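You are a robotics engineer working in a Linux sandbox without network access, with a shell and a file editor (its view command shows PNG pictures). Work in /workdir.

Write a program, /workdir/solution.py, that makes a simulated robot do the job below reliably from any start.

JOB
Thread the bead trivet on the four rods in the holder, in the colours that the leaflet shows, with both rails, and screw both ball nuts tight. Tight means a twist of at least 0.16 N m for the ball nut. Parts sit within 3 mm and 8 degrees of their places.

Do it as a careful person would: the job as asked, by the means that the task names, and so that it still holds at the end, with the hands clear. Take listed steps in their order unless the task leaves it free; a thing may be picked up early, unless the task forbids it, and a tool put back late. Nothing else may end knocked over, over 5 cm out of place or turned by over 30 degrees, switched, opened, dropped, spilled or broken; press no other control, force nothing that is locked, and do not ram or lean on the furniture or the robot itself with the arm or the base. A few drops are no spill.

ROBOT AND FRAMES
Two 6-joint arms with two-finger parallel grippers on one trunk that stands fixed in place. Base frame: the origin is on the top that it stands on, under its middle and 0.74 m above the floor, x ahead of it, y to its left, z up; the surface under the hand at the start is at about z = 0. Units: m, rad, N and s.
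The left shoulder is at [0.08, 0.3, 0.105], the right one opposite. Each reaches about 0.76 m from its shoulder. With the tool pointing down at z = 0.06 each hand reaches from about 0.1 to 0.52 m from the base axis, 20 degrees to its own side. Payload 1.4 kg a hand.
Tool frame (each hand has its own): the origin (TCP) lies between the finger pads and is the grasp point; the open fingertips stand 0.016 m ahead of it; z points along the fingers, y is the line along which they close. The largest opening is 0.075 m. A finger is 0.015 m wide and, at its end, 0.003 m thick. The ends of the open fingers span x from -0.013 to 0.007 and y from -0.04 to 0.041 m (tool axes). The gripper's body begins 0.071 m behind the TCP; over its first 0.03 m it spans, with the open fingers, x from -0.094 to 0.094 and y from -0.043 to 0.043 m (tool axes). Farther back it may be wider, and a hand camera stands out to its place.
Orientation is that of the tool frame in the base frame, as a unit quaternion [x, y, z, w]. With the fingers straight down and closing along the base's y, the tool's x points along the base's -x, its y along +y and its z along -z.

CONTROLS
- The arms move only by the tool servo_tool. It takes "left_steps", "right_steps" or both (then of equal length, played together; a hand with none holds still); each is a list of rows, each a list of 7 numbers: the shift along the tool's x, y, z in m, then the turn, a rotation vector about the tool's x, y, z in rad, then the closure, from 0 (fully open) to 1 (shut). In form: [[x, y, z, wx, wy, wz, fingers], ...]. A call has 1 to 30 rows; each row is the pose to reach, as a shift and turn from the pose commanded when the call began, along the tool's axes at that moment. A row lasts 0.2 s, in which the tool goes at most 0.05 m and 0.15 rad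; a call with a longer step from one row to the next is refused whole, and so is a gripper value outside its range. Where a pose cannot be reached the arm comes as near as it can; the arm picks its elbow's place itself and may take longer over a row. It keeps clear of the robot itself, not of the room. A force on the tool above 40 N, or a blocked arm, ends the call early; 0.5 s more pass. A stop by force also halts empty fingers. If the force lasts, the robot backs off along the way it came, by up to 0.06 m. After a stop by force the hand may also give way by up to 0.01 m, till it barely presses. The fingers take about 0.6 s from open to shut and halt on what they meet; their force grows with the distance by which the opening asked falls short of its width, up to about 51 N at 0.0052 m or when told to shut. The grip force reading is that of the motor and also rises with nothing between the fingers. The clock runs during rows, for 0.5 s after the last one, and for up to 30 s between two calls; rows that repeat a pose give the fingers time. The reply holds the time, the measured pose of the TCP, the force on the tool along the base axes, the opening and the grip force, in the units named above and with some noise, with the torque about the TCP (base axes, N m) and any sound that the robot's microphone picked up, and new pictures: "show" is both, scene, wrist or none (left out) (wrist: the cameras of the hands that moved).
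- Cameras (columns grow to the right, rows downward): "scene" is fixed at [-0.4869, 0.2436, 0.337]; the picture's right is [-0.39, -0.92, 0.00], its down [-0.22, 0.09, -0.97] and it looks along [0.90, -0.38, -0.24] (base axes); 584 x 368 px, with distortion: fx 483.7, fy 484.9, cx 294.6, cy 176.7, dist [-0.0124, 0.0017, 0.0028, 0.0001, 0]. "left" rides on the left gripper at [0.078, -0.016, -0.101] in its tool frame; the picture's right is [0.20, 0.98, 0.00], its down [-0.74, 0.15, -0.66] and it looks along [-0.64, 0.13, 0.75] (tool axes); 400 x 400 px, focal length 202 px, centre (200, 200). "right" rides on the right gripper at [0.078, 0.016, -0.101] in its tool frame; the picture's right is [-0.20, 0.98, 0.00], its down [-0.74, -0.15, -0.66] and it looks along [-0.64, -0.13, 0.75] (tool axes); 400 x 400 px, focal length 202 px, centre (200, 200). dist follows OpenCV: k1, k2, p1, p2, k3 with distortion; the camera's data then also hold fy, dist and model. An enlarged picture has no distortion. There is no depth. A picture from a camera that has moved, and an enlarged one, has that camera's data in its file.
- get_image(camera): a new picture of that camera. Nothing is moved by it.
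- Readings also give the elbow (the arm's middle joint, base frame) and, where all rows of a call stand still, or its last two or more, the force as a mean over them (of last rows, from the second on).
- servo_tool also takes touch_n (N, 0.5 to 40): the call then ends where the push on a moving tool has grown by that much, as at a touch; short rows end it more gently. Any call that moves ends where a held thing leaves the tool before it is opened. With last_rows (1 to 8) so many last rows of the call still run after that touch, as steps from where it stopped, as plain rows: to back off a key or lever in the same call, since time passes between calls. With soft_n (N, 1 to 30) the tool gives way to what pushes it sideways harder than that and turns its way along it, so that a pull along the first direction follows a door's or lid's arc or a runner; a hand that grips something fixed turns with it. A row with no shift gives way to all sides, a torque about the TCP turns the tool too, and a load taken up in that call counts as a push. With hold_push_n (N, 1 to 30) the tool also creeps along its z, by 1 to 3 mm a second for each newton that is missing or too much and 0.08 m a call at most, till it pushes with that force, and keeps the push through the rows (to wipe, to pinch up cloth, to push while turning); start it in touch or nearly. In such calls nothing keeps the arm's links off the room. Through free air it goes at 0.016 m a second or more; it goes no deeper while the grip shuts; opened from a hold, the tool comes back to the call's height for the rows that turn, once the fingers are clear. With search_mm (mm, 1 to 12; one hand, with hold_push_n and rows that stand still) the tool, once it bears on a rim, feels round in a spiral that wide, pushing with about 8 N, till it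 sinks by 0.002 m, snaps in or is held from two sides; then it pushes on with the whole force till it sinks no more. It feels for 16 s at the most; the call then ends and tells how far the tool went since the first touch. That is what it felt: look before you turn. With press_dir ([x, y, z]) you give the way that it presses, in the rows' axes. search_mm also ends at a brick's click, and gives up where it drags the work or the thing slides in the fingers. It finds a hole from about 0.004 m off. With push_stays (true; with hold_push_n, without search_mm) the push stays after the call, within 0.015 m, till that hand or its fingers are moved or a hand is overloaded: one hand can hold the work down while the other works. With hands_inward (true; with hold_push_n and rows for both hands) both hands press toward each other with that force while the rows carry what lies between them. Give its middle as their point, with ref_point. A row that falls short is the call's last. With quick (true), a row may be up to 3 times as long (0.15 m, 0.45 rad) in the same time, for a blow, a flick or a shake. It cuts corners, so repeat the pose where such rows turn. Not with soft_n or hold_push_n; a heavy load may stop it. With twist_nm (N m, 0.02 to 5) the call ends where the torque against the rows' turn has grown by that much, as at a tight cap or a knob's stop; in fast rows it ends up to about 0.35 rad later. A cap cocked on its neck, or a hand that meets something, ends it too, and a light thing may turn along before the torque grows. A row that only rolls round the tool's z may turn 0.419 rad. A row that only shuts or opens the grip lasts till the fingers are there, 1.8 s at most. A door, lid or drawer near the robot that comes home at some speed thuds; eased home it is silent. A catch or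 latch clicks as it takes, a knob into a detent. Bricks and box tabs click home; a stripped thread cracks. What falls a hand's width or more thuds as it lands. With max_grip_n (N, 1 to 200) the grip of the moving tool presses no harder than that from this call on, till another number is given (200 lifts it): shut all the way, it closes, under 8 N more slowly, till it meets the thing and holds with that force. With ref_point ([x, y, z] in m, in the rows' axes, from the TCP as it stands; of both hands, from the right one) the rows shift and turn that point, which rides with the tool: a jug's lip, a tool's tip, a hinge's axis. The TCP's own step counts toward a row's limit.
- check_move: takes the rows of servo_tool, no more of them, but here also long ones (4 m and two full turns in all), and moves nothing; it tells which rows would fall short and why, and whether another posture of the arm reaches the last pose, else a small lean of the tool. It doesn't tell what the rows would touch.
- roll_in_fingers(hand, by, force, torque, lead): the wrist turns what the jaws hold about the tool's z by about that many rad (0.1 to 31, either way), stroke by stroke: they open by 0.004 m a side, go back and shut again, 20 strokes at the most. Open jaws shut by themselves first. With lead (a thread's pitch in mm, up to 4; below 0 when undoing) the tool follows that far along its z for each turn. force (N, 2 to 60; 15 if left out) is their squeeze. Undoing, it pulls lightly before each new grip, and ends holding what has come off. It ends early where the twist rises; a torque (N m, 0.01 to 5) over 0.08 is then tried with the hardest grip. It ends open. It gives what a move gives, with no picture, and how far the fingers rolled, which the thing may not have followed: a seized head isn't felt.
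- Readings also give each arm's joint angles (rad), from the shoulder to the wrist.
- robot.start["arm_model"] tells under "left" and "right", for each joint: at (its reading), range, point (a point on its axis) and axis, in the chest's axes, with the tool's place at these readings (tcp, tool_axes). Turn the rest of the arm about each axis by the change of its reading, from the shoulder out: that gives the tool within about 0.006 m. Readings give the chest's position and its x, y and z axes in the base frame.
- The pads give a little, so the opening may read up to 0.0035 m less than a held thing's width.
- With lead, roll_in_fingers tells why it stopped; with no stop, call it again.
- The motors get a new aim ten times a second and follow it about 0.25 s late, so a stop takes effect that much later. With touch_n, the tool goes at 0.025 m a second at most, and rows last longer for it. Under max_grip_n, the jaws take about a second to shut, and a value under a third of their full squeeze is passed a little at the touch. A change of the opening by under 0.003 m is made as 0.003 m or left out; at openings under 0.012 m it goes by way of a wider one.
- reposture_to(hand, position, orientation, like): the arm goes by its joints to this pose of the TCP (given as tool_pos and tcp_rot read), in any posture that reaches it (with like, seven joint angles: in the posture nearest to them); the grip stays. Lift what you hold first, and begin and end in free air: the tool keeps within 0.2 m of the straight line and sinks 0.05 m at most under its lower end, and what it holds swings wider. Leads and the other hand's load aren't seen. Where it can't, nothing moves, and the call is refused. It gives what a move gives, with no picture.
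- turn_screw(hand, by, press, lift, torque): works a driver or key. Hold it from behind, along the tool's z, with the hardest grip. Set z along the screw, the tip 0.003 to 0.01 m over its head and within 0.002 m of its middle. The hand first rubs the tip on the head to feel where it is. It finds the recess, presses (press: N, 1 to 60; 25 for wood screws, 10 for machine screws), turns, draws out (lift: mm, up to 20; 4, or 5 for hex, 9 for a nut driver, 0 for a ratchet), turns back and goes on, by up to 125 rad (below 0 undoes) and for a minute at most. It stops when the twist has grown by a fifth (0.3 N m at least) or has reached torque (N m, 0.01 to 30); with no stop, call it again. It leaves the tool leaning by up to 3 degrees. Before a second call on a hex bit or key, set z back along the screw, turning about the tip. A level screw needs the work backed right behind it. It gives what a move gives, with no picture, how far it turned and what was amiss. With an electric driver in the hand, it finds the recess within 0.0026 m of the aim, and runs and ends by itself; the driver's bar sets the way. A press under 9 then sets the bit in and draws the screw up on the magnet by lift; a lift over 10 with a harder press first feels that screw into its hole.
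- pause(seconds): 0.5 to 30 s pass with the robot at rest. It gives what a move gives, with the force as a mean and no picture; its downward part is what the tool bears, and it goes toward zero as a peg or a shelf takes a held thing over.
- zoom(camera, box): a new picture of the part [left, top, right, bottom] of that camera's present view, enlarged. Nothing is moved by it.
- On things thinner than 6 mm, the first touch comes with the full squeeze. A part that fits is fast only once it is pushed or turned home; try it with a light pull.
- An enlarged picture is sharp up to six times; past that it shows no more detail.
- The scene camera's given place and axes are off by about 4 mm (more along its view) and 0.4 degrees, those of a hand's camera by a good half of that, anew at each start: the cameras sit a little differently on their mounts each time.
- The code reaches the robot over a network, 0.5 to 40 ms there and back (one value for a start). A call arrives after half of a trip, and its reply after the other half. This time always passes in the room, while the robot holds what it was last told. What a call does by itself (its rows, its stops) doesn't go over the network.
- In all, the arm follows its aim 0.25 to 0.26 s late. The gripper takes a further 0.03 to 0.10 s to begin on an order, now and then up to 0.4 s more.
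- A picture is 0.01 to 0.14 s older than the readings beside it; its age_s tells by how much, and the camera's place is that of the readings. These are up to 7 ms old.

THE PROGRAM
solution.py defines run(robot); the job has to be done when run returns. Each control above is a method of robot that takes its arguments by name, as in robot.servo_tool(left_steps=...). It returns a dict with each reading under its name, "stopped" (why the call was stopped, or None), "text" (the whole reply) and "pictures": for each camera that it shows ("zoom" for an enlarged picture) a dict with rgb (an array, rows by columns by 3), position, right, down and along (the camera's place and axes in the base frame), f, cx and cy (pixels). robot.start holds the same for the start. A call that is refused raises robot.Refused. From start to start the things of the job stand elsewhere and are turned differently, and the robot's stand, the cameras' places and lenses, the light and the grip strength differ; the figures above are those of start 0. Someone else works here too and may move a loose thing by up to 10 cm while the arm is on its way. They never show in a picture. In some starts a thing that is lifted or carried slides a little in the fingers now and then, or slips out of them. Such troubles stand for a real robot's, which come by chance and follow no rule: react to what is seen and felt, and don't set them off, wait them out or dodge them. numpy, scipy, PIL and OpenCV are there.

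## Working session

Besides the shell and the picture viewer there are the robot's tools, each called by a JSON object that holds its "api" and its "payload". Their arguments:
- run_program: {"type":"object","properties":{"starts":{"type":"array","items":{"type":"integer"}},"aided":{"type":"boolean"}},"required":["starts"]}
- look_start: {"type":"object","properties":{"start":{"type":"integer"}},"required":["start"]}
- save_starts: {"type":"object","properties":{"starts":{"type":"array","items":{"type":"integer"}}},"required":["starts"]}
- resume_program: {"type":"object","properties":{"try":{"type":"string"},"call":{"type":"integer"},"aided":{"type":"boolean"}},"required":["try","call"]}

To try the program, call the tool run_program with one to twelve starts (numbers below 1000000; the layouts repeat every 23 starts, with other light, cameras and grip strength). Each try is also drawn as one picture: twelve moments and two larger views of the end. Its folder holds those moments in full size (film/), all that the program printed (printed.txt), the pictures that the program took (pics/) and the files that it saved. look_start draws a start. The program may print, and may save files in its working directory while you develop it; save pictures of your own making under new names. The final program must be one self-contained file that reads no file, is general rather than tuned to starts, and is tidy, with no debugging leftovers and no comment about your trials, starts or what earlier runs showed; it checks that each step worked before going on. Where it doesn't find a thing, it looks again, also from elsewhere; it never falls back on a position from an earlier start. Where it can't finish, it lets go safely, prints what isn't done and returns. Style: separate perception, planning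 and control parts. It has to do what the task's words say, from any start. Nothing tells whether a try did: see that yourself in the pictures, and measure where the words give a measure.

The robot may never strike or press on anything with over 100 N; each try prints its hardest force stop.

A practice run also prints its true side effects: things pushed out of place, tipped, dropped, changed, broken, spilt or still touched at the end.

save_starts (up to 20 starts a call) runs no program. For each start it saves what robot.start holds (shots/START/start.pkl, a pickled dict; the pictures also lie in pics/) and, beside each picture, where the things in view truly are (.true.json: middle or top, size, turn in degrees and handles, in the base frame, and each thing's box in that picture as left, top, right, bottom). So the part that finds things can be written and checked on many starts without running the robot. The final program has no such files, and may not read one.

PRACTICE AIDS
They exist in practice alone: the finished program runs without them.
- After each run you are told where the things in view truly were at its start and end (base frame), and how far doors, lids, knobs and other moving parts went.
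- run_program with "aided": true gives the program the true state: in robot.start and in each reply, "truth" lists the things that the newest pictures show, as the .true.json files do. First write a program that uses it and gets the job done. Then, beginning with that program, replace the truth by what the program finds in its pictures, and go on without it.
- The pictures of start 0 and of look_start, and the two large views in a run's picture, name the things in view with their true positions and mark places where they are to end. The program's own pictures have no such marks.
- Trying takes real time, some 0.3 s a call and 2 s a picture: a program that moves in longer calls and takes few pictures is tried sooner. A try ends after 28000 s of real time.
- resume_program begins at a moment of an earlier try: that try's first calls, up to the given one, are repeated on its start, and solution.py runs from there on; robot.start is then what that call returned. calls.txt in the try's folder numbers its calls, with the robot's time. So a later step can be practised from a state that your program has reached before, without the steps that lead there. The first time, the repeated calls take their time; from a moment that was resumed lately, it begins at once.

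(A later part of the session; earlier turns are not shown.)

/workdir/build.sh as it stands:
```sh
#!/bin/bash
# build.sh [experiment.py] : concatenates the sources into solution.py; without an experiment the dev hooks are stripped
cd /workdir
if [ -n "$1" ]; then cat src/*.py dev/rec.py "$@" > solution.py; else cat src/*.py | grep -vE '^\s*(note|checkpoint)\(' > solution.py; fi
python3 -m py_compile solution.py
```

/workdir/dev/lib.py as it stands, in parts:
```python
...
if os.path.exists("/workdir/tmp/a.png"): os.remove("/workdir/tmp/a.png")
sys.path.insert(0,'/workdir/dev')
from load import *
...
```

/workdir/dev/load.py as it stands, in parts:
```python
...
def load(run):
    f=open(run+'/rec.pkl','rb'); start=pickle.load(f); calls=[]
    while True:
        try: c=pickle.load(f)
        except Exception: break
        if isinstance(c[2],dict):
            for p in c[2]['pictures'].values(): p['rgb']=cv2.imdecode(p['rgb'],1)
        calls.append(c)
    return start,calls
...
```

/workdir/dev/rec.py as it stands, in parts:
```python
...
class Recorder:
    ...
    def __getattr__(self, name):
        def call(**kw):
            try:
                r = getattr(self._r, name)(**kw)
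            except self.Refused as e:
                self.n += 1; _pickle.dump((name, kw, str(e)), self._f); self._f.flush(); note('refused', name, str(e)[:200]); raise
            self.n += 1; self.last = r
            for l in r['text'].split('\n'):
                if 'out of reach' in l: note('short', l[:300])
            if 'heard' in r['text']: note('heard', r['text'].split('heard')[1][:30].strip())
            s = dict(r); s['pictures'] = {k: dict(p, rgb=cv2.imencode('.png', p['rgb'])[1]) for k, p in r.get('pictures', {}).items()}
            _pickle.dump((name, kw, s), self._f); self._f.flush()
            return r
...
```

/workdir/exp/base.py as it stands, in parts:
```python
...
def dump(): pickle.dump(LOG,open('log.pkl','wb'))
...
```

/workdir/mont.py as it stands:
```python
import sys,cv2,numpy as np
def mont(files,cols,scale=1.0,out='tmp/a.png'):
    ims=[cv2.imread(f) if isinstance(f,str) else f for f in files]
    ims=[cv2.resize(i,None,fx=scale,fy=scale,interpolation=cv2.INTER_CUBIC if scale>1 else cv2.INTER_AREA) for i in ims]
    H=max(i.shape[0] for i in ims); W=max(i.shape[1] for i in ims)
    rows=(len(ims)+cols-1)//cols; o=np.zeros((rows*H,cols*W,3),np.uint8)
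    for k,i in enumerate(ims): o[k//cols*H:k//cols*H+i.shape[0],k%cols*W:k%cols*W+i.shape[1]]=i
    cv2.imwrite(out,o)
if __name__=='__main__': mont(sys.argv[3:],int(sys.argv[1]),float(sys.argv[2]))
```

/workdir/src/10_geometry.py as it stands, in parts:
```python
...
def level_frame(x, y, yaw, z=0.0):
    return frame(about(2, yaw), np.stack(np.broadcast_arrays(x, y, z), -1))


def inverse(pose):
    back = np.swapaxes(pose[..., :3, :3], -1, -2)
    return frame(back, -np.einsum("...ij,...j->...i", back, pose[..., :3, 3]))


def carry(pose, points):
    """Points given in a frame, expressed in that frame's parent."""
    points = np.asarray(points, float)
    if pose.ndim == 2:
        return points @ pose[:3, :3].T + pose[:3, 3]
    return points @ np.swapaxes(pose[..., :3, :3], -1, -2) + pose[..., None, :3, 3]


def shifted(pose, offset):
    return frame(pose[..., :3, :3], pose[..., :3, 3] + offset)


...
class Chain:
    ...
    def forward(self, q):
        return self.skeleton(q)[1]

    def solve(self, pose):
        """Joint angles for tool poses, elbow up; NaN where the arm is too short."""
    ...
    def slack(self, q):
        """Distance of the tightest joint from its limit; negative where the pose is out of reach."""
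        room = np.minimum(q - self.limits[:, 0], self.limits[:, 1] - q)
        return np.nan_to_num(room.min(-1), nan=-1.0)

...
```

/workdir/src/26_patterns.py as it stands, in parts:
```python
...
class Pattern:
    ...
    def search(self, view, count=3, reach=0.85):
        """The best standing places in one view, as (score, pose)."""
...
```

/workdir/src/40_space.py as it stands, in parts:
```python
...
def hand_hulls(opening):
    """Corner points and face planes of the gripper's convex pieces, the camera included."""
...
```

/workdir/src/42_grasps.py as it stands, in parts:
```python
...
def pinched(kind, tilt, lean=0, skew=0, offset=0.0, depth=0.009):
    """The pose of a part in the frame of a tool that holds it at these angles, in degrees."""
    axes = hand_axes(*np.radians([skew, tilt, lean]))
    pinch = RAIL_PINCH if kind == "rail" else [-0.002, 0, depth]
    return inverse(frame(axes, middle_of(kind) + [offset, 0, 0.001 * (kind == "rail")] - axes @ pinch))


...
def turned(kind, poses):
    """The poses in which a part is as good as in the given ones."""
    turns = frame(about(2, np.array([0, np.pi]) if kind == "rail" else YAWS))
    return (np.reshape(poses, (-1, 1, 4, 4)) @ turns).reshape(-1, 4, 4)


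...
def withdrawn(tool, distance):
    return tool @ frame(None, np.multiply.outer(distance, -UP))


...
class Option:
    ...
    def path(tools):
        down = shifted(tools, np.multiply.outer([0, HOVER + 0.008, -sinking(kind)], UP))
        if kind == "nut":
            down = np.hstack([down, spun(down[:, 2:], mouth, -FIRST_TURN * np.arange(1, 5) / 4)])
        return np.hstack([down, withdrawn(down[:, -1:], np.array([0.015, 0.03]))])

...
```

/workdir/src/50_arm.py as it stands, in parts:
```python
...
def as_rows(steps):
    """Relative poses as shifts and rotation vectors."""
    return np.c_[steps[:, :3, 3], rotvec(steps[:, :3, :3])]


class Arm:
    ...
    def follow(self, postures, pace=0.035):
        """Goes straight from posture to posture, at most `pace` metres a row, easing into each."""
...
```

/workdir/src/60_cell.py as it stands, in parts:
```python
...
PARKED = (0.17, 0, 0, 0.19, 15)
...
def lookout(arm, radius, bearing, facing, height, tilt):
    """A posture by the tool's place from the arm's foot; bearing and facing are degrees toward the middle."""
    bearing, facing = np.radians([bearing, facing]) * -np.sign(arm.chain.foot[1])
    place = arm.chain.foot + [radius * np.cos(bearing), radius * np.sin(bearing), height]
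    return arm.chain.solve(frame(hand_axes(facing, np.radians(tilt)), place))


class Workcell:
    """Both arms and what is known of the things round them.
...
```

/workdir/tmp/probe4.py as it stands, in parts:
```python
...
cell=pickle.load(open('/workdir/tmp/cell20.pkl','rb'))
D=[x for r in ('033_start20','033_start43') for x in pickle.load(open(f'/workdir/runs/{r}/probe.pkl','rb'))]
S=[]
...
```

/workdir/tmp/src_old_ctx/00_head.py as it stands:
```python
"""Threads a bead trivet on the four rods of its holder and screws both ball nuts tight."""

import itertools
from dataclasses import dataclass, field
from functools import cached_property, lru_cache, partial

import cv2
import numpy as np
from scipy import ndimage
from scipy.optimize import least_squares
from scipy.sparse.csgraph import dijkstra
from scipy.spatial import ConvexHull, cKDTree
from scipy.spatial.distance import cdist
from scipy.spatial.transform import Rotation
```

```bash
cd /workdir && cat > exp/probe2.py <<'E'


def run(robot):
    import time
    cell = Workcell(robot); out = []
    for arm in cell.arms: arm.follow([lookout(arm, *PARKED)])
    rail = level_frame(0.125, -0.21, np.radians(-53))
    ways = list(itertools.product((-35, -20, 0, 20, 35, 45), (-21, -14, 0, 14, 21), (-50, -35, -22, 0, 22, 35, 50), (-0.05, -0.04, 0, 0.04, 0.05)))
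    for arm in cell.arms:
        for way, pose in itertools.product(ways, turned('rail', rail)):
            tool = pose @ inverse(pinched('rail', *way))
            opening = (0.018 + 0.014 * abs(np.sin(np.radians(way[2])))) / np.cos(np.radians(way[2])) + 0.014
            poses = np.vstack([shifted(withdrawn(tool, 0.045), np.linspace([0.06, 0.02, 0.06], [0, 0, 0], 4)), withdrawn(tool, np.linspace(0.03, 0, 3)),
                               shifted(tool, np.outer(np.arange(1, 11) * 0.003, [-0.4, -0.5, -0.75]))])
            q = arm.chain.solve(poses); ok = arm.chain.slack(q) > 0.03
            if not ok[:8].all(): continue
            if carry(tool, np.vstack([p for p, _ in hand_hulls(round(opening, 3))][2:]))[:, 2].min() < 0.008: continue
            q = q[:np.argmin(np.r_[ok, False])]
            rows = np.vstack([np.linspace(arm.command, q[0], 11)[1:-1], q])
            steps = as_rows(inverse(arm.chain.forward(arm.command)) @ arm.chain.forward(rows))
            try: t = robot.check_move(**{arm.side + '_steps': np.c_[steps, np.full(len(steps), 1 - opening / 0.075)].tolist()})['text']
            except robot.Refused as e: t = 'refused ' + str(e)
            out.append((arm.side, way, q[6], len(rows), t))
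    _pickle.dump(out, open('probe.pkl', 'wb'))
    print(len(out))
E
./build.sh exp/probe2.py && echo ok
```

```text
ok
```

{"api": "run_program", "payload": {"starts": [20], "aided": true}}

```text
start 20: the program ran to its end; ended at 14 s after 911 calls; force stops 0; side effects: none; picture: runs/034_start20/film.png
truly, at the start (base frame, m): trivet bead middle [0.51, -0.323, 0.015], turned -23.0 degrees; trivet bead middle [0.14, 0.07, 0.015], turned -16.0 degrees; trivet bead middle [0.258, 0.093, 0.015], turned -16.0 degrees; trivet bead middle [0.41, -0.282, 0.015], turned -23.0 degrees; trivet bead middle [0.154, 0.122, 0.015], turned -16.0 degrees; trivet bead middle [0.088, 0.085, 0.015], turned -16.0 degrees; trivet bead middle [0.244, 0.041, 0.015], turned -16.0 degrees; trivet bead middle [0.44, -0.352, 0.015], turned -23.0 degrees; trivet rail middle [0.125, -0.21, 0.007], turned -53.0 degrees; trivet bead middle [0.56, -0.344, 0.015], turned -23.0 degrees; trivet bead middle [0.192, 0.056, 0.015], turned -16.0 degrees; trivet bead middle [0.102, 0.137, 0.015], turned -16.0 degrees; trivet bead middle [0.46, -0.302, 0.015], turned -23.0 degrees; trivet bead middle [0.539, -0.394, 0.015], turned -23.0 degrees; trivet bead middle [0.39, -0.331, 0.015], turned -23.0 degrees; trivet bead middle [0.489, -0.373, 0.015], turned -23.0 degrees
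truly, at the end (base frame, m): trivet bead middle [0.51, -0.323, 0.015], turned -23.0 degrees; trivet bead middle [0.14, 0.07, 0.015], turned -16.0 degrees; trivet bead middle [0.258, 0.093, 0.015], turned -16.0 degrees; trivet bead middle [0.41, -0.282, 0.015], turned -23.0 degrees; trivet bead middle [0.154, 0.122, 0.015], turned -16.0 degrees; trivet bead middle [0.088, 0.085, 0.015], turned -16.0 degrees; trivet bead middle [0.244, 0.041, 0.015], turned -16.0 degrees; trivet bead middle [0.44, -0.352, 0.015], turned -23.0 degrees; trivet rail middle [0.125, -0.21, 0.007], turned -53.0 degrees; trivet bead middle [0.56, -0.344, 0.015], turned -23.0 degrees; trivet bead middle [0.192, 0.056, 0.015], turned -16.0 degrees; trivet bead middle [0.102, 0.137, 0.015], turned -16.0 degrees; trivet bead middle [0.46, -0.302, 0.015], turned -23.0 degrees; trivet bead middle [0.539, -0.394, 0.015], turned -23.0 degrees; trivet bead middle [0.39, -0.331, 0.015], turned -23.0 degrees; trivet bead middle [0.489, -0.373, 0.015], turned -23.0 degrees
907
```

```bash
cd /workdir && python3 - <<'E'
import pickle,re,numpy as np
D=pickle.load(open('runs/034_start20/probe.pkl','rb')); out=[]
for side,way,q,n,t in D:
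    m=re.search(r'row (\d+): ([^;]*)',t); k=int(m[1]) if m else n+1
    out.append(((k-17)*3,side,way,q.round(2).tolist(),m[2][-12:] if m else 'all'))
out.sort(key=lambda o:-o[0])
print(sum(o[0]>=0 for o in out))
for o in out:
    if o[0]>=6: print(o)
E
```

```text
58
(30, 'left', (-20, -21, 50, 0), [1.22, 0.84, 1.19, 0.88, 1.12, 1.28], 'all')
(30, 'left', (0, -21, 50, 0), [1.33, 0.7, 1.35, 0.74, 1.47, 1.3], 'all')
(30, 'left', (35, -21, -50, -0.05), [1.31, 0.62, 1.53, 0.62, 0.97, -0.48], 'all')
(30, 'left', (35, -14, -50, -0.05), [1.35, 0.55, 1.63, 0.5, 1.1, -0.41], 'all')
(30, 'left', (35, 0, -50, -0.05), [1.45, 0.45, 1.78, 0.34, 1.37, -0.29], 'all')
(30, 'left', (35, 14, -50, -0.05), [1.55, 0.41, 1.86, 0.22, 1.67, -0.2], 'all')
(30, 'left', (45, 0, -50, -0.05), [1.42, 0.37, 2.0, 0.03, 1.31, -0.27], 'all')
(30, 'left', (45, 0, -50, -0.04), [1.41, 0.39, 1.96, 0.05, 1.3, -0.28], 'all')
(30, 'left', (45, 0, -35, -0.05), [1.49, 0.35, 2.04, -0.02, 1.54, -0.04], 'all')
(30, 'right', (-20, 0, 22, 0.04), [0.03, -0.14, 2.51, 1.07, 1.38, 0.55], 'all')
(30, 'right', (-20, 0, 22, 0.05), [-0.01, -0.11, 2.48, 1.08, 1.4, 0.5], 'all')
(30, 'right', (-20, 0, 35, 0), [0.35, -0.16, 2.52, 1.06, 1.36, 0.63], 'all')
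(30, 'right', (-20, 14, 22, 0.04), [-0.2, -0.24, 2.6, 1.03, 1.22, 0.34], 'all')
(30, 'right', (-20, 14, 50, 0), [0.25, -0.18, 2.56, 1.02, 1.23, 0.3], 'all')
(30, 'right', (0, -21, 50, 0.04), [0.73, -0.16, 2.46, 1.11, 1.83, 0.82], 'all')
(30, 'right', (0, -21, 50, 0.05), [0.67, -0.17, 2.47, 1.1, 1.84, 0.76], 'all')
(30, 'right', (0, -14, 35, 0.05), [0.49, -0.26, 2.5, 1.08, 1.74, 0.82], 'all')
(30, 'right', (0, -14, 50, 0.04), [0.64, -0.28, 2.51, 1.07, 1.76, 0.71], 'all')
(30, 'right', (0, -14, 50, 0.05), [0.58, -0.28, 2.51, 1.06, 1.77, 0.65], 'all')
(30, 'right', (0, 0, 35, 0.05), [0.27, -0.47, 2.6, 1.01, 1.57, 0.58], 'all')
(27, 'right', (-20, 14, 22, 0.05), [-0.24, -0.2, 2.57, 1.03, 1.23, 0.3], "robot's body")
(21, 'left', (35, -21, -50, -0.04), [1.3, 0.65, 1.47, 0.65, 0.97, -0.49], "robot's body")
(21, 'left', (35, -21, -35, -0.05), [1.34, 0.51, 1.72, 0.38, 1.1, -0.18], "robot's body")
(18, 'left', (35, -14, -50, -0.04), [1.34, 0.58, 1.57, 0.53, 1.09, -0.42], "robot's body")
(18, 'left', (35, -14, -35, -0.05), [1.38, 0.47, 1.76, 0.34, 1.24, -0.13], "robot's body")
(18, 'right', (-20, 14, 35, 0.04), [-0.08, -0.15, 2.54, 1.04, 1.25, 0.23], "robot's body")
(15, 'right', (-20, 14, 35, 0.05), [-0.12, -0.12, 2.51, 1.05, 1.27, 0.19], "robot's body")
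(15, 'right', (-20, 21, 50, 0), [0.13, -0.18, 2.59, 1.01, 1.15, 0.19], "robot's body")
(15, 'right', (0, -14, 35, 0.04), [0.55, -0.26, 2.5, 1.09, 1.73, 0.87], "robot's body")
(15, 'right', (0, -14, 50, 0), [0.88, -0.24, 2.49, 1.09, 1.72, 0.94], "robot's body")
(15, 'right', (0, 0, 50, 0.04), [0.4, -0.46, 2.59, 1.01, 1.57, 0.46], "robot's body")
(12, 'left', (35, -21, -35, -0.04), [1.33, 0.54, 1.66, 0.4, 1.09, -0.19], "robot's body")
(12, 'left', (35, -21, -22, -0.05), [1.37, 0.44, 1.84, 0.23, 1.24, 0.05], "robot's body")
(12, 'left', (35, 0, -50, -0.04), [1.43, 0.48, 1.73, 0.35, 1.37, -0.3], "robot's body")
(12, 'right', (0, 14, -50, -0.05), [0.5, -0.26, 2.5, 1.09, 1.41, -0.85], "robot's body")
(12, 'right', (0, 14, -50, -0.04), [0.56, -0.27, 2.5, 1.08, 1.4, -0.79], "robot's body")
(9, 'left', (35, 0, -35, -0.05), [1.49, 0.43, 1.81, 0.29, 1.54, -0.04], "robot's body")
(9, 'left', (45, 0, -35, -0.04), [1.47, 0.37, 2.0, -0.01, 1.53, -0.05], "robot's body")
(9, 'right', (-20, 21, 22, 0.05), [-0.36, -0.21, 2.61, 1.02, 1.15, 0.18], "robot's body")
(6, 'left', (20, -14, -50, -0.05), [1.39, 0.76, 1.21, 0.95, 1.21, -0.4], "robot's body")
(6, 'left', (35, -14, -35, -0.04), [1.37, 0.5, 1.71, 0.36, 1.24, -0.14], "robot's body")
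(6, 'left', (35, -14, -22, -0.05), [1.42, 0.43, 1.84, 0.25, 1.39, 0.09], "robot's body")
(6, 'left', (35, 14, -50, -0.04), [1.54, 0.44, 1.82, 0.23, 1.66, -0.21], "robot's body")
(6, 'right', (-20, 14, 50, 0.04), [0.05, -0.08, 2.48, 1.06, 1.29, 0.1], "robot's body")
(6, 'right', (0, -14, 22, 0.05), [0.4, -0.26, 2.5, 1.1, 1.71, 0.96], "robot's body")
(6, 'right', (0, 0, 50, 0.05), [0.34, -0.44, 2.58, 1.0, 1.57, 0.39], "robot's body")
```

```bash
cd /workdir && cat dev/load.py; python3 - <<'E'
import sys,re,glob; sys.path.insert(0,'/workdir/dev')
from lib import *
for run in sorted(glob.glob('/workdir/runs/02[2-8]_*')):
    if not os.path.exists(run+'/rec.pkl'): continue
    try: s,calls=load(run)
    except Exception as e: print(run,e); continue
    out=[]
    for i,(n,kw,r) in enumerate(calls):
        if not isinstance(r,dict): out.append((i+1,'REF',r[:100])); continue
        for l in r['text'].split('\n'):
            if 'out of reach' in l: out.append((i+1,l[l.find('row'):][:160]))
    print(run,len(calls),len(out)); 
    for o in out[:6]: print('    ',o)
D=[x for r in ('033_start20','033_start43') for x in pickle.load(open(f'/workdir/runs/{r}/probe.pkl','rb'))]
n=0
for side,rows,cl,t in D:
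    m=re.search(r'\(row (\d+): (joint[^;]*); short by ([\d.]+) m and ([\d.]+) rad',t)
    if m and n<14: n+=1; print(side,m[1],m[2][:8],m[3],m[4],rows[int(m[1])-1].round(3))
E
```

```text
import pickle,cv2,glob,numpy as np
def load(run):
    f=open(run+'/rec.pkl','rb'); start=pickle.load(f); calls=[]
    while True:
        try: c=pickle.load(f)
        except Exception: break
        if isinstance(c[2],dict):
            for p in c[2]['pictures'].values(): p['rgb']=cv2.imdecode(p['rgb'],1)
        calls.append(c)
    return start,calls
class Diverged(Exception): pass
class Replay:
    class Refused(Exception): pass
    def __init__(s,run,strict=True): s.start,s.calls=load(run); s.n=0; s.strict=strict
    def __getattr__(s,name):
        def call(**kw):
            if s.n>=len(s.calls): raise Diverged('end')
            c=s.calls[s.n]
            if c[0]!=name: raise Diverged(f'{s.n}: {name} vs {c[0]}')
            s.n+=1
            if isinstance(c[2],str): raise s.Refused(c[2])
            return c[2]
        return call
/workdir/runs/022_start11 191 0
/workdir/runs/023_start15 1124 0
/workdir/runs/023_start16 761 0
/workdir/runs/023_start19 996 0
/workdir/runs/023_start4 249 0
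/workdir/runs/024_start1 1057 0
/workdir/runs/024_start10 1260 0
/workdir/runs/024_start13 980 0
/workdir/runs/024_start16 981 1
     (233, "row 14 (row 14: the arm would meet the robot's body; short by 0.005 m and 0.017 rad)")
/workdir/runs/024_start3 930 0
/workdir/runs/024_start4 853 0
/workdir/runs/024_start5 1199 0
/workdir/runs/024_start6 722 0
/workdir/runs/025_start24 1023 0
/workdir/runs/025_start28 1112 0
/workdir/runs/025_start33 788 0
/workdir/runs/025_start39 1122 0
/workdir/runs/026_start25 498 0
/workdir/runs/026_start30 807 0
/workdir/runs/026_start34 633 0
/workdir/runs/026_start40 523 0
/workdir/runs/027_start25 649 0
/workdir/runs/027_start30 1256 0
/workdir/runs/027_start34 759 0
/workdir/runs/027_start40 738 0
/workdir/runs/028_start48 966 0
/workdir/runs/028_start53 1112 0
/workdir/runs/028_start56 1155 0
/workdir/runs/028_start58 1165 0
right 9 joint 4  0.037 4.957 [ 1.368 -0.078  1.77   1.487  2.095 -1.768]
left 9 joint 4  0.052 4.398 [ 1.465  0.088  1.446  1.298  1.737 -1.972]
left 9 joint 4  0.043 3.595 [ 1.511  0.208  1.372  1.442  1.639 -1.999]
left 9 joint 4  0.069 5.306 [ 1.42   0.415  1.188  1.333  2.013 -1.827]
right 9 joint 6  0.027 1.955 [ 1.323  0.506  1.441  1.156  1.85  -2.018]
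right 9 joint 6  0.024 2.094 [ 1.183  0.335  1.476  1.264  1.507 -1.991]
left 9 joint 6  0.03 2.269 [ 1.553  0.556  1.427  1.239  2.016 -1.571]
left 9 joint 4  0.048 4.206 [ 1.536  0.078  1.63   1.163  1.963 -1.719]
right 9 joint 6  0.031 2.147 [ 1.456  0.604  1.397  1.084  1.886 -1.813]
left 9 joint 6  0.012 1.676 [ 1.34  -0.515  2.015  1.305  1.874 -2.008]
right 9 joint 6  0.018 1.868 [ 1.23  -0.047  2.002  0.874  1.942 -2.   ]
left 9 joint 6  0.023 1.972 [ 1.359  0.322  1.772  0.956  2.022 -1.878]
left 9 joint 4  0.035 5.358 [ 1.456 -0.403  1.786  1.506  1.998 -1.783]
right 9 joint 4  0.079 5.201 [ 1.554  0.531  1.029  1.312  1.895 -1.773]
```

```bash
cd /workdir && python3 - <<'E'
import sys,re,glob; sys.path.insert(0,'/workdir/dev')
from lib import *
for run in sorted(glob.glob('/workdir/runs/02[4-8]_*')):
    if not os.path.exists(run+'/rec.pkl'): continue
    f=open(run+'/rec.pkl','rb'); pickle.load(f); i=0; big=[]
    while True:
        try: n,kw,r=pickle.load(f)
        except Exception: break
        i+=1
        if n=='servo_tool':
            rows=np.array([v for k,v in kw.items() if k.endswith('steps')][0]); a=np.linalg.norm(rows[:,3:6],axis=1)
            if a.max()>2.6: big.append((i,round(a.max(),2),round(np.linalg.norm(np.diff(rows[:,3:6],axis=0),axis=1).max(),2), r['stopped'] if isinstance(r,dict) else r))
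    print(run[-11:],big)
E
```

```text
/024_start1 [(234, np.float64(2.73), np.float64(0.11), None), (620, np.float64(2.9), np.float64(0.12), None)]
024_start10 []
024_start13 [(729, np.float64(2.9), np.float64(0.11), None)]
024_start16 []
/024_start3 []
/024_start4 []
/024_start5 []
/024_start6 []
025_start24 [(614, np.float64(2.91), np.float64(0.12), None), (882, np.float64(2.91), np.float64(0.12), None)]
025_start28 []
025_start33 []
025_start39 []
026_start25 []
026_start30 [(106, np.float64(2.6), np.float64(0.11), None)]
026_start34 []
026_start40 []
027_start25 []
027_start30 []
027_start34 [(291, np.float64(2.75), np.float64(0.12), None), (307, np.float64(3.04), np.float64(0.12), None), (647, np.float64(3.03), np.float64(0.12), None)]
027_start40 []
028_start48 []
028_start53 []
028_start56 []
028_start58 []
```

```bash
cd /workdir && cat src/00_head.py src/26_patterns.py tmp/plan_all.py; cat runs/029_start21/printed.txt; ls runs/029_start21; head -30 runs/029_start21/calls.txt | cut -c1-200
```

```text
"""Threads a bead trivet on the four rods of its holder and screws both ball nuts tight."""

import itertools
from contextlib import suppress
from dataclasses import dataclass, field
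from functools import cached_property, lru_cache, partial

import cv2
import numpy as np
from scipy import ndimage
from scipy.optimize import least_squares
from scipy.sparse.csgraph import dijkstra
from scipy.spatial import ConvexHull, cKDTree
from scipy.spatial.distance import cdist
from scipy.spatial.transform import Rotation


# ---------------------------------------------------------------- finding holder, rails and leaflet

WOOD, TABLE, PAPER = range(3)


@dataclass
class Pattern:
    """What a standing thing looks like: groups of probes, each with the surface it should show.

    A probe is one point or several, of which one has to show that surface."""
    groups: list
    anchor: np.ndarray
    period: float

    def match(self, view, poses, stride=1):
        score, placed = 1.0, inverse(view.pose) @ poses
        for surface, probes in self.groups:
            probes = probes[::stride]
            pixels = view.pixels(carry(placed, probes.reshape(-1, 3))).reshape(len(poses), len(probes), -1, 2)
            seen = view.shows(pixels).all(2)
            shown = view.sample(np.ascontiguousarray(view.surfaces[..., surface]), pixels).max(2)
            score = score * (shown * seen).sum(1) / np.maximum(seen.sum(1), 0.85 * len(probes))
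        return score

    def search(self, view, count=3, reach=0.85):
        """The best standing places in one view, as (score, pose)."""
        grid = view.grid(2)
        grid = grid[(view.sample(view.surfaces, grid)[..., WOOD] > 0.7) & view.shows(grid)]
        places, distance = view.ground(view.rays(grid), self.anchor[2])
        places = np.unique(np.round(places[distance < reach, :2] / 0.008), axis=0) * 0.008
        yaws = np.arange(0, self.period, np.radians(10))
        tries = np.c_[np.repeat(places, len(yaws), 0), np.tile(yaws, len(places))]
        if not len(tries):
            return []
        tries = tries[np.argsort(-self.match(view, self.poses(tries), 3))[:400]]
        scores, found = self.match(view, self.poses(tries)), []
        while len(found) < count and scores.max() > 0.15:
            best = tries[scores.argmax()]
            scores[np.linalg.norm(tries[:, :2] - best[:2], axis=1) < 0.05] = 0
            for step in (1.0, 0.5, 0.25):
                near = best + step * np.array([0.005, 0.005, 0.05]) * (np.indices((5, 5, 5)).reshape(3, -1).T - 2)
                weights = self.match(view, self.poses(near))
                best = np.average(near, 0, np.exp((weights - weights.max()) / 0.02))
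            found.append((self.match(view, self.poses(best[None]))[0], self.poses(best)))
        return found

    def poses(self, tries):
        return level_frame(*np.moveaxis(tries, -1, 0)) @ frame(None, -self.anchor * [1, 1, 0])


def block_pattern(size, top, inset):
    """A wooden block on the table."""
    length, width = size[0] / 2, size[1] / 2
    along = np.linspace(-1, 1, 12)

    def round_it(x, y):
        return np.stack([np.stack(np.broadcast_arrays(x, y, z), -1) for z in (-0.004, top + 0.004)], 1)

    inside = np.c_[along * (length - 0.006), (width - inset) * (-1) ** np.arange(12), np.full(12, size[2] * 0.6)]
    sides = [round_it(along * length, sign * (width + 0.007)) for sign in (-1, 1)]
    ends = round_it(np.repeat([-1, 1], 3) * (length + 0.011), np.tile([0, -0.7, 0.7], 2) * width)
    return Pattern([(WOOD, inside[:, None]), (TABLE, sides[0]), (TABLE, sides[1]), (TABLE, ends)],
                   np.array([0, 0, size[2] * 0.6]), np.pi)


def leaflet_pattern():
    """The sheet's lower half: two drawings on white paper, with the table before it."""
    across = np.linspace(0.012, SHEET[0] - 0.012, 15)
    parts = on_sheet(np.linspace(0.235, 0.39, 9), 0.044)
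    blank = np.vstack([on_sheet(across, 0.012), on_sheet([0.19, 0.205, 0.06, 0.03], 0.044),
                       on_sheet([0.32, 0.35, 0.38], 0.075)])
    before = on_sheet(across, 0.0) - [0, 0.012, 0]
    return Pattern([(WOOD, parts[:, None]), (PAPER, blank[:, None]), (TABLE, before[:, None])],
                   parts.mean(0), 2 * np.pi)


RAIL_PATTERN = block_pattern(RAIL, RAIL[2], RAIL[1] / 2 - 0.003)
HOLDER_PATTERN = block_pattern(PLATE, PLATE[2] + 0.004, 0.008)
LEAFLET_PATTERN = leaflet_pattern()


def find_standing(pattern, views):
    """Places where the views show the pattern, as (weight of evidence, pose), the surest first."""
    found = [(score, np.linalg.norm(pose[:3, 3] - view.pose[:3, 3]), pose)
             for view in views for score, pose in pattern.search(view) if score > 0.5]
    places = []
    for score, _, pose in sorted(found, key=lambda f: f[1] / f[0] ** 2):
        same = [place for place in places if np.linalg.norm(place[1][:3, 3] - pose[:3, 3]) < 0.045]
        if same:
            same[0][0] += score ** 6
        else:
            places.append([score ** 6, pose])
    return sorted(map(tuple, places), key=lambda place: -place[0])
import sys; sys.path.insert(0,'/workdir/dev')
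from lib import *
for run in SURVEYS[int(sys.argv[1])::2]:
    cell=fake_cell(run); sc=cell.scene; out=[]; t0=time.time(); tmax=0
    for kind,rods in assembly_steps(ROWS):
        for rep in range(3):
            t=time.time()
            parts=[p for p in sc.loose if p.kind==kind]
            onto=ways_onto(cell.spaces,sc,kind,rods)
            moves=direct_moves(cell.spaces,parts,onto) or relay_moves(cell.spaces,sc,parts,onto)
            tmax=max(tmax,time.time()-t)
            if not moves: out.append(kind+':NONE'); break
            m=cell.choose(moves,''); sc.loose.remove(m.part)
            if m.direct:
                o=rod_options(cell.space(m.arm),sc.holder,kind,rods,[Grip(m.take.grip.hold,m.take.grip.hold)])
                out.append('%s%s%d/%.0f'%(kind[:2],m.arm.side[0].upper(),tilt_of(m.take.grip),m.cost)); break
            t=time.time()
            handy=handy_spots(cell.spaces,sc,kind,ways_onto(cell.spaces,sc,kind,rods))
            o=ways_down(cell.space(m.arm),sc,Load(kind,m.take.grip.hold),handy); tmax=max(tmax,time.time()-t)
            if not o: out.append('NOPUT'); break
            put=cell.choose(o,''); sc.loose.append(Part(kind,put.part)); out.append('(%s%s %.0f)'%(kind[:2],m.arm.side[0].upper(),m.cost))
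        sc.threaded.append((kind,rods))
        if kind=='nut':
            st=nut_strokes(cell.spaces,sc.holder@sc.stack()[-1].pose)
            if st: s=cell.choose(st,''); out.append('[%s %d %.0f]'%(s.arm.side,tilt_of(s),np.degrees(s.first-s.last)))
            else: out.append('[NOSTROKE]')
    print(run.split('_')[-1],'%.0fs max %.1f'%(time.time()-t0,tmax),' '.join(out),flush=True)
Setback after 8 parts: the rail part has moved.
Setback after 14 parts: the left arm refused a call: it found no way there; nothing moved.
Setback after 14 parts: the teal part has not gone onto its rod.
Setback after 15 parts: the teal part is not where it was.
Setback after 17 parts: the rail part is not where it was.
Setback after 17 parts: the left arm was stopped: stopped in row 2 (left hand): the force on the tool passed its limit at 40 N (the readings are from after the stop); the commanded pose is now the measured one.
Setback after 19 parts: the nut part has moved.
The trivet is threaded and both nuts are tight.
calls.txt
film
film.png
pics
printed.txt
solution.py
1 0.8 s reposture_to
2 1.5 s reposture_to
3 4.2 s servo_tool
4 6.3 s servo_tool
5 8.6 s servo_tool
6 8.7 s get_image
7 11.7 s servo_tool
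8 11.7 s get_image
9 14.6 s servo_tool
10 14.6 s get_image
11 16.8 s servo_tool
12 16.8 s get_image
13 16.8 s zoom
14 16.8 s zoom
15 19.5 s servo_tool
16 19.5 s get_image
17 19.6 s zoom
18 19.6 s zoom
19 22.3 s servo_tool
20 22.3 s get_image
21 22.4 s zoom
22 22.4 s zoom
23 24.3 s servo_tool
24 26.7 s servo_tool
25 26.7 s get_image
26 29.6 s servo_tool
27 29.6 s get_image
28 32.6 s servo_tool
29 32.6 s get_image
30 34.7 s servo_tool
```

```bash
cd /workdir && awk 'NF>4' runs/029_start21/calls.txt | head; wc -l runs/029_start21/calls.txt; cat tmp/p.py; ls runs/029_start21/pics | wc -l; cat runs/029_start21/pics/$(ls runs/029_start21/pics | tail -2 | head -1); python3 - <<'E'
import glob,json,numpy as np
fs=sorted(glob.glob('/workdir/runs/029_start21/pics/*.json'),key=lambda f:int(f.split('/')[-1].split('_')[0]))
for f in fs[-150:-40]:
    d=json.load(open(f)); print(f.split('/')[-1],np.round(d['position'],3),round(d['f']), end=' | ')
E
```

```text
1214 runs/029_start21/calls.txt
import sys,glob,cv2,os
sys.path.insert(0,'/workdir/dev'); sys.path.insert(0,'/workdir')
from mont import mont
ims=[]
for a in sys.argv[4:]:
    for i in range(int(a.split('-')[0]),int(a.split('-')[-1])+1):
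        for f in sorted(glob.glob(sys.argv[3]+'/pics/%03d_*.png'%i)):
            im=cv2.resize(cv2.imread(f),(400,400)); cv2.putText(im,str(i),(5,25),0,.9,(0,0,255),2); ims.append(im)
mont(ims,int(sys.argv[1]),float(sys.argv[2]))
686
{"position": [0.2538, 0.0634, 0.2513], "right": [-0.2448, 0.9647, -0.0969], "down": [0.4057, 0.1927, 0.8934], "along": [0.8807, 0.1793, -0.4385], "f": 389.0, "cx": 176.9, "cy": 384.6, "age_s": 0.026}626_zoom.json [0.252 0.082 0.249] 389 | 642_zoom.json [0.249 0.086 0.238] 1093 | 643_zoom.json [0.249 0.086 0.238] 375 | 645_zoom.json [0.256 0.081 0.22 ] 1093 | 646_zoom.json [0.256 0.081 0.22 ] 337 | 649_zoom.json [0.248 0.08  0.246] 371 | 651_left.json [0.084 0.127 0.131] 202 | 652_zoom.json [0.084 0.127 0.131] 1226 | 663_zoom.json [0.098 0.136 0.113] 1124 | 673_zoom.json [0.09  0.135 0.118] 1156 | 678_left.json [0.124 0.152 0.117] 202 | 679_zoom.json [0.124 0.152 0.117] 1226 | 689_zoom.json [0.118 0.147 0.088] 1124 | 696_zoom.json [0.121 0.144 0.092] 1093 | 702_zoom.json [0.11  0.16  0.121] 1065 | 707_zoom.json [0.404 0.228 0.232] 1093 | 708_zoom.json [0.404 0.228 0.232] 364 | 715_zoom.json [0.403 0.231 0.228] 1093 | 716_zoom.json [0.403 0.231 0.228] 368 | 718_zoom.json [0.411 0.227 0.214] 1093 | 719_zoom.json [0.411 0.227 0.214] 349 | 727_zoom.json [0.288 0.038 0.228] 1093 | 728_zoom.json [0.288 0.038 0.228] 389 | 736_zoom.json [0.278 0.046 0.225] 1093 | 737_zoom.json [0.278 0.046 0.225] 385 | 739_zoom.json [0.284 0.043 0.202] 1093 | 740_zoom.json [0.284 0.043 0.202] 343 | 743_zoom.json [0.273 0.035 0.229] 382 | 745_left.json [0.07  0.119 0.126] 202 | 747_left.json [0.087 0.103 0.124] 202 | 748_zoom.json [0.087 0.103 0.124] 1226 | 758_zoom.json [0.106 0.116 0.115] 1190 | 768_zoom.json [0.104 0.116 0.112] 1190 | 779_zoom.json [0.099 0.125 0.101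] 1124 | 784_zoom.json [0.092 0.101 0.127] 1065 | 789_zoom.json [0.288 0.085 0.221] 1093 | 790_zoom.json [0.288 0.085 0.221] 393 | 809_zoom.json [0.288 0.085 0.224] 1093 | 810_zoom.json [0.288 0.085 0.224] 409 | 812_zoom.json [0.295 0.081 0.199] 1093 | 813_zoom.json [0.295 0.081 0.199] 346 | 816_zoom.json [0.286 0.078 0.223] 385 | 819_left.json [0.064 0.159 0.125] 202 | 820_zoom.json [0.064 0.159 0.125] 1226 | 830_zoom.json [0.069 0.149 0.101] 1093 | 835_zoom.json [0.062 0.163 0.133] 1065 | 840_zoom.json [0.311 0.122 0.249] 1065 | 841_zoom.json [0.311 0.122 0.249] 409 | 851_zoom.json [0.309 0.123 0.238] 1065 | 852_zoom.json [0.309 0.123 0.238] 397 | 854_zoom.json [0.316 0.12  0.22 ] 1065 | 855_zoom.json [0.316 0.12  0.22 ] 371 | 858_zoom.json [0.307 0.117 0.25 ] 430 | 862_right.json [ 0.224 -0.173  0.075] 202 | 865_left.json [0.164 0.226 0.275] 202 | 867_left.json [0.132 0.235 0.26 ] 202 | 869_left.json [0.143 0.263 0.271] 202 | 871_left.json [0.074 0.212 0.312] 202 | 872_zoom.json [0.074 0.212 0.312] 405 | 873_zoom.json [0.074 0.212 0.312] 405 | 875_left.json [0.138 0.253 0.322] 202 | 876_zoom.json [0.138 0.253 0.322] 405 | 877_zoom.json [0.138 0.253 0.322] 405 | 879_left.json [0.143 0.314 0.314] 202 | 880_zoom.json [0.143 0.314 0.314] 405 | 881_zoom.json [0.143 0.314 0.314] 405 | 884_right.json [ 0.164 -0.224  0.275] 202 | 886_right.json [ 0.132 -0.233  0.258] 202 | 888_right.json [ 0.144 -0.264  0.27 ] 202 | 890_right.json [ 0.072 -0.211  0.311] 202 | 891_zoom.json [ 0.072 -0.21   0.311] 405 | 892_zoom.json [ 0.072 -0.21   0.311] 405 | 894_right.json [ 0.137 -0.25   0.322] 202 | 895_zoom.json [ 0.137 -0.25   0.322] 405 | 896_zoom.json [ 0.137 -0.25   0.322] 405 | 898_right.json [ 0.143 -0.311  0.313] 202 | 899_zoom.json [ 0.143 -0.311  0.313] 405 | 900_zoom.json [ 0.143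 -0.311  0.313] 405 | 904_left.json [0.526 0.189 0.08 ] 202 | 905_zoom.json [0.526 0.188 0.08 ] 578 | 909_zoom.json [0.557 0.178 0.064] 532 | 913_zoom.json [0.557 0.18  0.066] 532 | 919_zoom.json [0.528 0.165 0.069] 826 | 921_zoom.json [0.113 0.085 0.074] 826 | 929_right.json [ 0.173 -0.213  0.08 ] 202 | 930_zoom.json [ 0.173 -0.213  0.08 ] 763 | 935_zoom.json [ 0.179 -0.189  0.054] 674 | 940_zoom.json [ 0.184 -0.222  0.077] 809 | 945_zoom.json [0.28  0.06  0.204] 793 | 946_zoom.json [0.28  0.06  0.204] 382 | 950_zoom.json [0.293 0.041 0.196] 793 | 951_zoom.json [0.293 0.041 0.196] 355 | 954_zoom.json [0.295 0.045 0.176] 793 | 955_zoom.json [0.295 0.045 0.176] 358 | 958_zoom.json [0.284 0.032 0.193] 400 | 961_left.json [0.387 0.001 0.124] 202 | 962_zoom.json [0.387 0.001 0.124] 1226 | 969_zoom.json [0.405 0.002 0.101] 1124 | 976_zoom.json [0.404 0.003 0.101] 1124 | 983_zoom.json [ 0.39  -0.005  0.123] 1065 | 988_zoom.json [0.254 0.063 0.251] 1093 | 989_zoom.json [0.254 0.063 0.251] 389 | 1005_zoom.json [0.25  0.066 0.238] 1093 | 1006_zoom.json [0.249 0.066 0.238] 375 | 1008_zoom.json [0.254 0.063 0.229] 1093 | 1009_zoom.json [0.254 0.063 0.229] 358 | 1013_zoom.json [0.283 0.181 0.255] 393 | 1015_zoom.json [0.257 0.156 0.267] 445 | 1016_zoom.json [0.257 0.156 0.267] 1226 | 1018_zoom.json [0.267 0.148 0.244] 1156 | 
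```

```bash
cd /workdir && python3 tmp/p.py 4 0.9 runs/029_start21 904-935 && sed -n 895,925p runs/029_start21/calls.txt | tr '\n' ';'; cat runs/031_start21/log.txt | cut -c1-220 | grep -v CHECK | tail -50
```

```text
895 987.2 s zoom;896 987.3 s zoom;897 990.0 s servo_tool;898 991.5 s servo_tool;899 991.6 s zoom;900 991.6 s zoom;901 992.8 s servo_tool;902 994.3 s servo_tool;903 994.3 s zoom;904 998.8 s servo_tool;905 1004.9 s servo_tool;906 1004.9 s get_image;907 1005.8 s zoom;908 1007.0 s servo_tool;909 1007.8 s reposture_to;910 1009.0 s servo_tool;911 1009.7 s reposture_to;912 1010.5 s reposture_to;913 1011.6 s servo_tool;914 1011.6 s zoom;915 1012.4 s reposture_to;916 1013.2 s reposture_to;917 1014.3 s servo_tool;918 1015.0 s reposture_to;919 1015.8 s reposture_to;920 1016.9 s servo_tool;921 1016.9 s zoom;922 1018.9 s servo_tool;923 1020.5 s servo_tool;924 1021.8 s servo_tool;925 1023.1 s servo_tool;150   part sup 0.96 n 76 moved [-0.  -0.   0.   0.5  0.7 -0.8]
151   holder sup 0.83 n 168 moved [ 0.3  0.5 -0.8 -1.2  1.3  0.4]
151   miss [ 0.3  0.7 -0.   1.4  1.3  0.3]
154   part sup 0.92 n 76 moved [ 0.   0.  -0.  -0.6 -0.6 -0.3]
155   holder sup 0.87 n 156 moved [-0.2 -0.  -0.2 -0.6 -0.3  0.1]
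155   sunk [  0.5  -0.1 -17.4] [-0.3  0.2  0.5]
156 heard : thud
158   holder sup 0.80 n 229 moved [-1.2  0.5  1.2  0.5 -2.2  0.7]
158   seen 0.53 120 [-1.1 -1.6  1.8 -4.8  4.1  4.2]
158 checkpoint
158 == rail [0, 1, 2, 3] right [277. -25.   0.] True 3.1
160   rail fits [(np.float64(0.41), 135), (np.float64(0.3), 135), (np.float64(0.41), 135)]
160 !! the rail part is not where it was
198 stock [('rail', 662, 253), ('nut', 359, -205), ('nut', 503, 63), ('pink', 336, 296), ('pink', 199, 112), ('pink', 220, 220), ('pink', 451, 414), ('purple', 375, 256), ('purple', 133, 69), ('purple', 411, 296), ('purp
198 == rail [0, 1, 2, 3] left [662. 253.   0.] False 9.0
201   rail fits [(np.float64(0.82), 126), (np.float64(0.56), 135), (np.float64(0.77), 101)]
202   part sup 0.85 n 128 moved [ -0.3  -0.6   0.5  -3.9 -15.3   1.2]
209   part sup 0.78 n 109 moved [ 0.1 -0.2  1.2 -0.3  3.6 -1.8]
209   at [-1.1  0.1 -0.   1.2  8.6 -3. ] elbow 0.86
212   down [-1.9 -0.4 -3.1  2.6 13.3 -3.7] [-0.7 -1.   5. ]
215   deeper [-1.7 -1.4 -2.1  1.3 14.4 -6.1] [-0.2  0.3  3.2] 24.8
218   part sup 0.93 n 80 moved [  1.7   1.2  -1.1 -18.5  13.3  -8.6]
218   held [-1.2 -0.2  2.2] 0.0176
218 == put by left [150. -60.   0.] 4.9 slant 1
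220   part sup 0.89 n 79 moved [ 0.1 -0.2 -0.1 -1.1  2.4 -0.1]
222   set [-1.7  6.  -6.3 12.4  1.7  0.7] [-0.2  2.6  4.3]
224 == rail [0, 1, 2, 3] right [150. -60.   0.] True 3.3
227   rail fits [(np.float64(0.67), 135), (np.float64(0.54), 135), (np.float64(0.92), 135)]
228   part sup 0.96 n 135 moved [-0.  -0.   0.  -3.7 17.8  0.7]
235   part sup 0.95 n 135 moved [-0.1  0.2  0.  -1.   1.6 -1.5]
235   at [-0.4 -0.4 -0.  -2.6  3.3  2.1] elbow 2.63
236   down [-1.   0.2  0.4 -2.1  0.9  5.6] [-1.2 -1.8  3.6]
240   part sup 0.91 n 76 moved [ 0.2 -1.1 -0.  -4.6  0.8 -0.5]
240   held [ 0.9 -0.1 -0.7] 0.0176
245   part sup 0.95 n 76 moved [ 0.   0.  -0.  -0.6 -0.5  0.3]
246   holder sup 0.88 n 238 moved [ 1.9 -1.  -1.5  0.1  3.2  0.4]
264   aimed [-0.3  0.6 -0.   2.3 -0.2 -1. ]
265   part sup 0.96 n 76 moved [ -0.3  -0.3  -2.4 -23.2  23.   -0.6]
266   holder sup 0.81 n 168 moved [ 0.   0.5  0.6 -0.6 -2.1 -2. ]
266   miss [  0.2   1.6  -0.   20.1 -21.9  -2.3]
275   aimed [-0.4 -0.1 -0.   0.9  0.6  1.8]
276   part sup 0.96 n 77 moved [-0.  -0.   0.   0.4  0.3 -0. ]
277   holder sup 0.78 n 165 moved [-0.1  0.2 -0.   0.8  2.   0.7]
277   miss [-0.5  0.1 -0.   1.3  2.2  2.6]
280   part sup 0.92 n 77 moved [-0.  -0.   0.  -1.1 -0.7 -0.3]
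281   holder sup 0.75 n 159 moved [-0.1  0.  -0.5 -1.6  0.9 -0.8]
281   sunk [  0.7  -0.5 -17.2] [-0.4 -1.4 -0.1]
284   holder sup 0.78 n 241 moved [-0.8  0.8  1.   0.5 -2.4  2.2]
284   seen 0.53 129 [-0.8 -0.7  1.5 -1.5  1.1  3.3]
284 checkpoint
```

View /workdir/tmp/a.png

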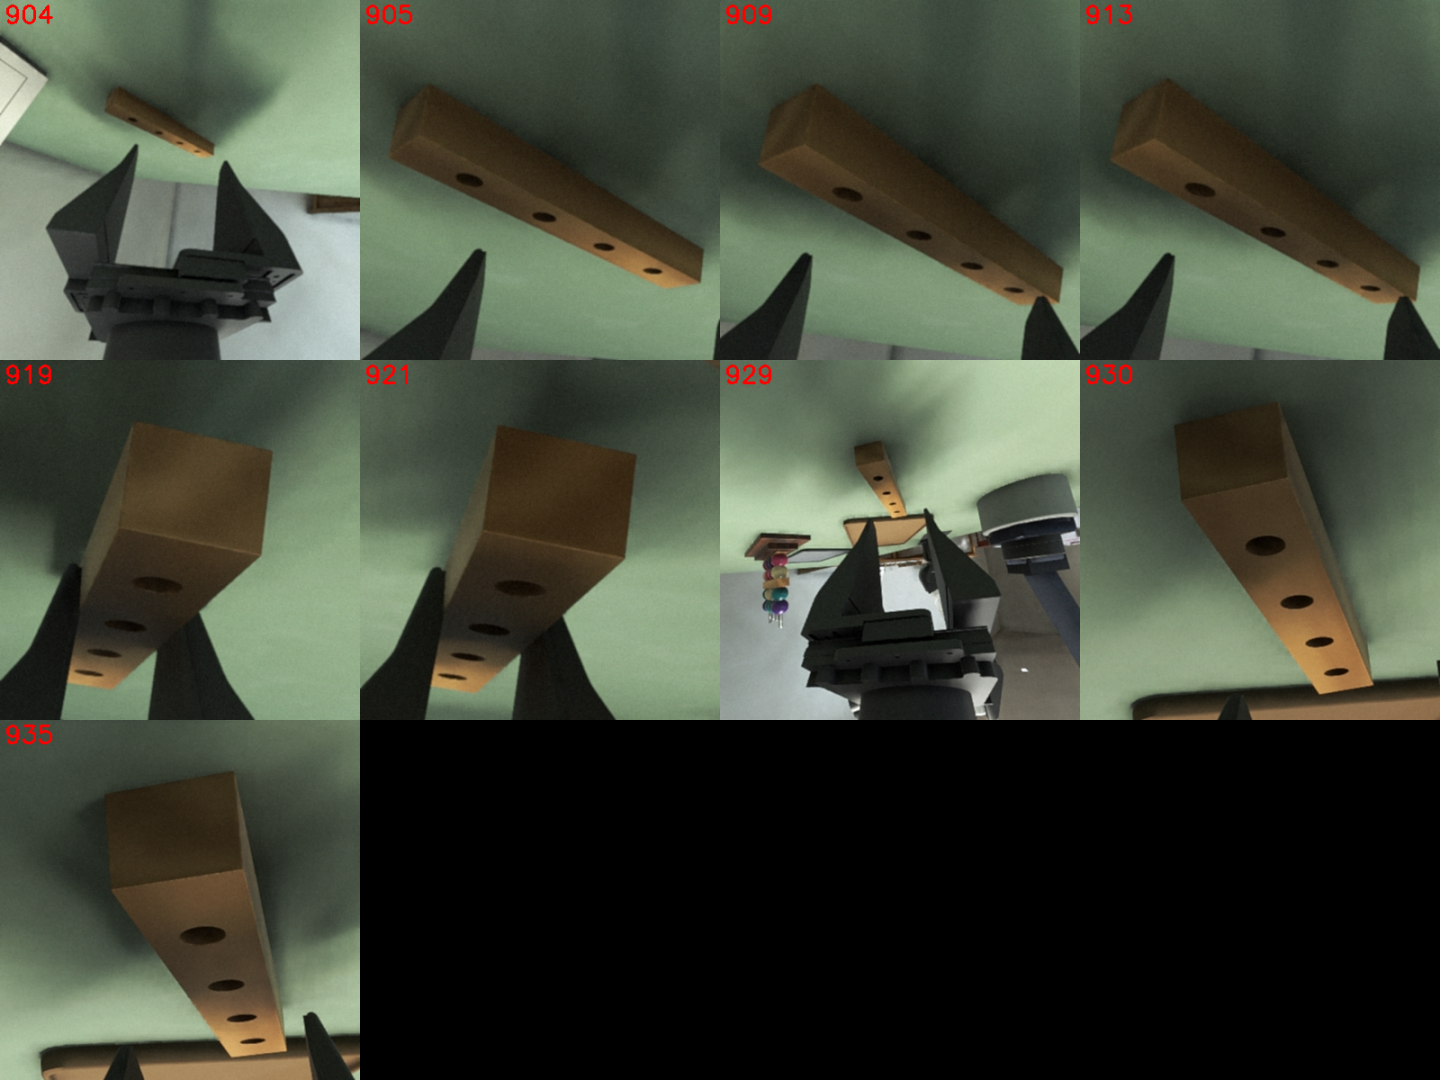

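```bash
cd /workdir && python3 - <<'E'
import glob
fs=sorted(glob.glob('/workdir/runs/029_start21/pics/*.png'),key=lambda f:int(f.split('/')[-1].split('_')[0]))[3:]
L=[l.split() for l in open('/workdir/runs/029_start21/calls.txt')]
k=0
for i,l in enumerate(L):
    tag=''
    if l[3] in('zoom','get_image'): tag=fs[k].split('/')[-1]; k+=1
    l.append(tag)
i=[j for j,l in enumerate(L) if l[-1].startswith('904_')][0]
for a,b in zip(L[i-1:i+45],L[i:i+45]): print(b[0],'%.1f'%(float(b[1])-float(a[1])),b[3],b[4])
E
```

```text
850 0.0 get_image 904_left.png
851 0.6 zoom 905_zoom.png
852 1.0 servo_tool 
853 0.8 reposture_to 
854 1.1 servo_tool 
855 0.0 zoom 909_zoom.png
856 0.8 reposture_to 
857 0.8 reposture_to 
858 1.1 servo_tool 
859 0.0 zoom 913_zoom.png
860 2.6 servo_tool 
861 0.9 servo_tool 
862 1.1 servo_tool 
863 1.4 servo_tool 
864 1.7 servo_tool 
865 0.0 zoom 919_zoom.png
866 10.2 servo_tool 
867 0.0 zoom 921_zoom.png
868 1.6 servo_tool 
869 1.8 servo_tool 
870 0.7 servo_tool 
871 1.3 reposture_to 
872 1.5 servo_tool 
873 4.0 servo_tool 
874 5.2 servo_tool 
875 0.0 get_image 929_right.png
876 1.5 zoom 930_zoom.png
877 1.3 servo_tool 
878 0.7 reposture_to 
879 1.1 servo_tool 
880 0.0 zoom 935_zoom.png
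881 2.5 servo_tool 
882 1.3 servo_tool 
883 1.3 servo_tool 
884 1.7 servo_tool 
885 0.1 zoom 940_zoom.png
886 4.4 servo_tool 
887 0.9 servo_tool 
888 0.8 reposture_to 
889 1.1 servo_tool 
890 0.0 zoom 945_zoom.png
891 0.1 zoom 946_zoom.png
892 1.2 servo_tool 
893 0.7 reposture_to 
894 1.1 servo_tool 
```

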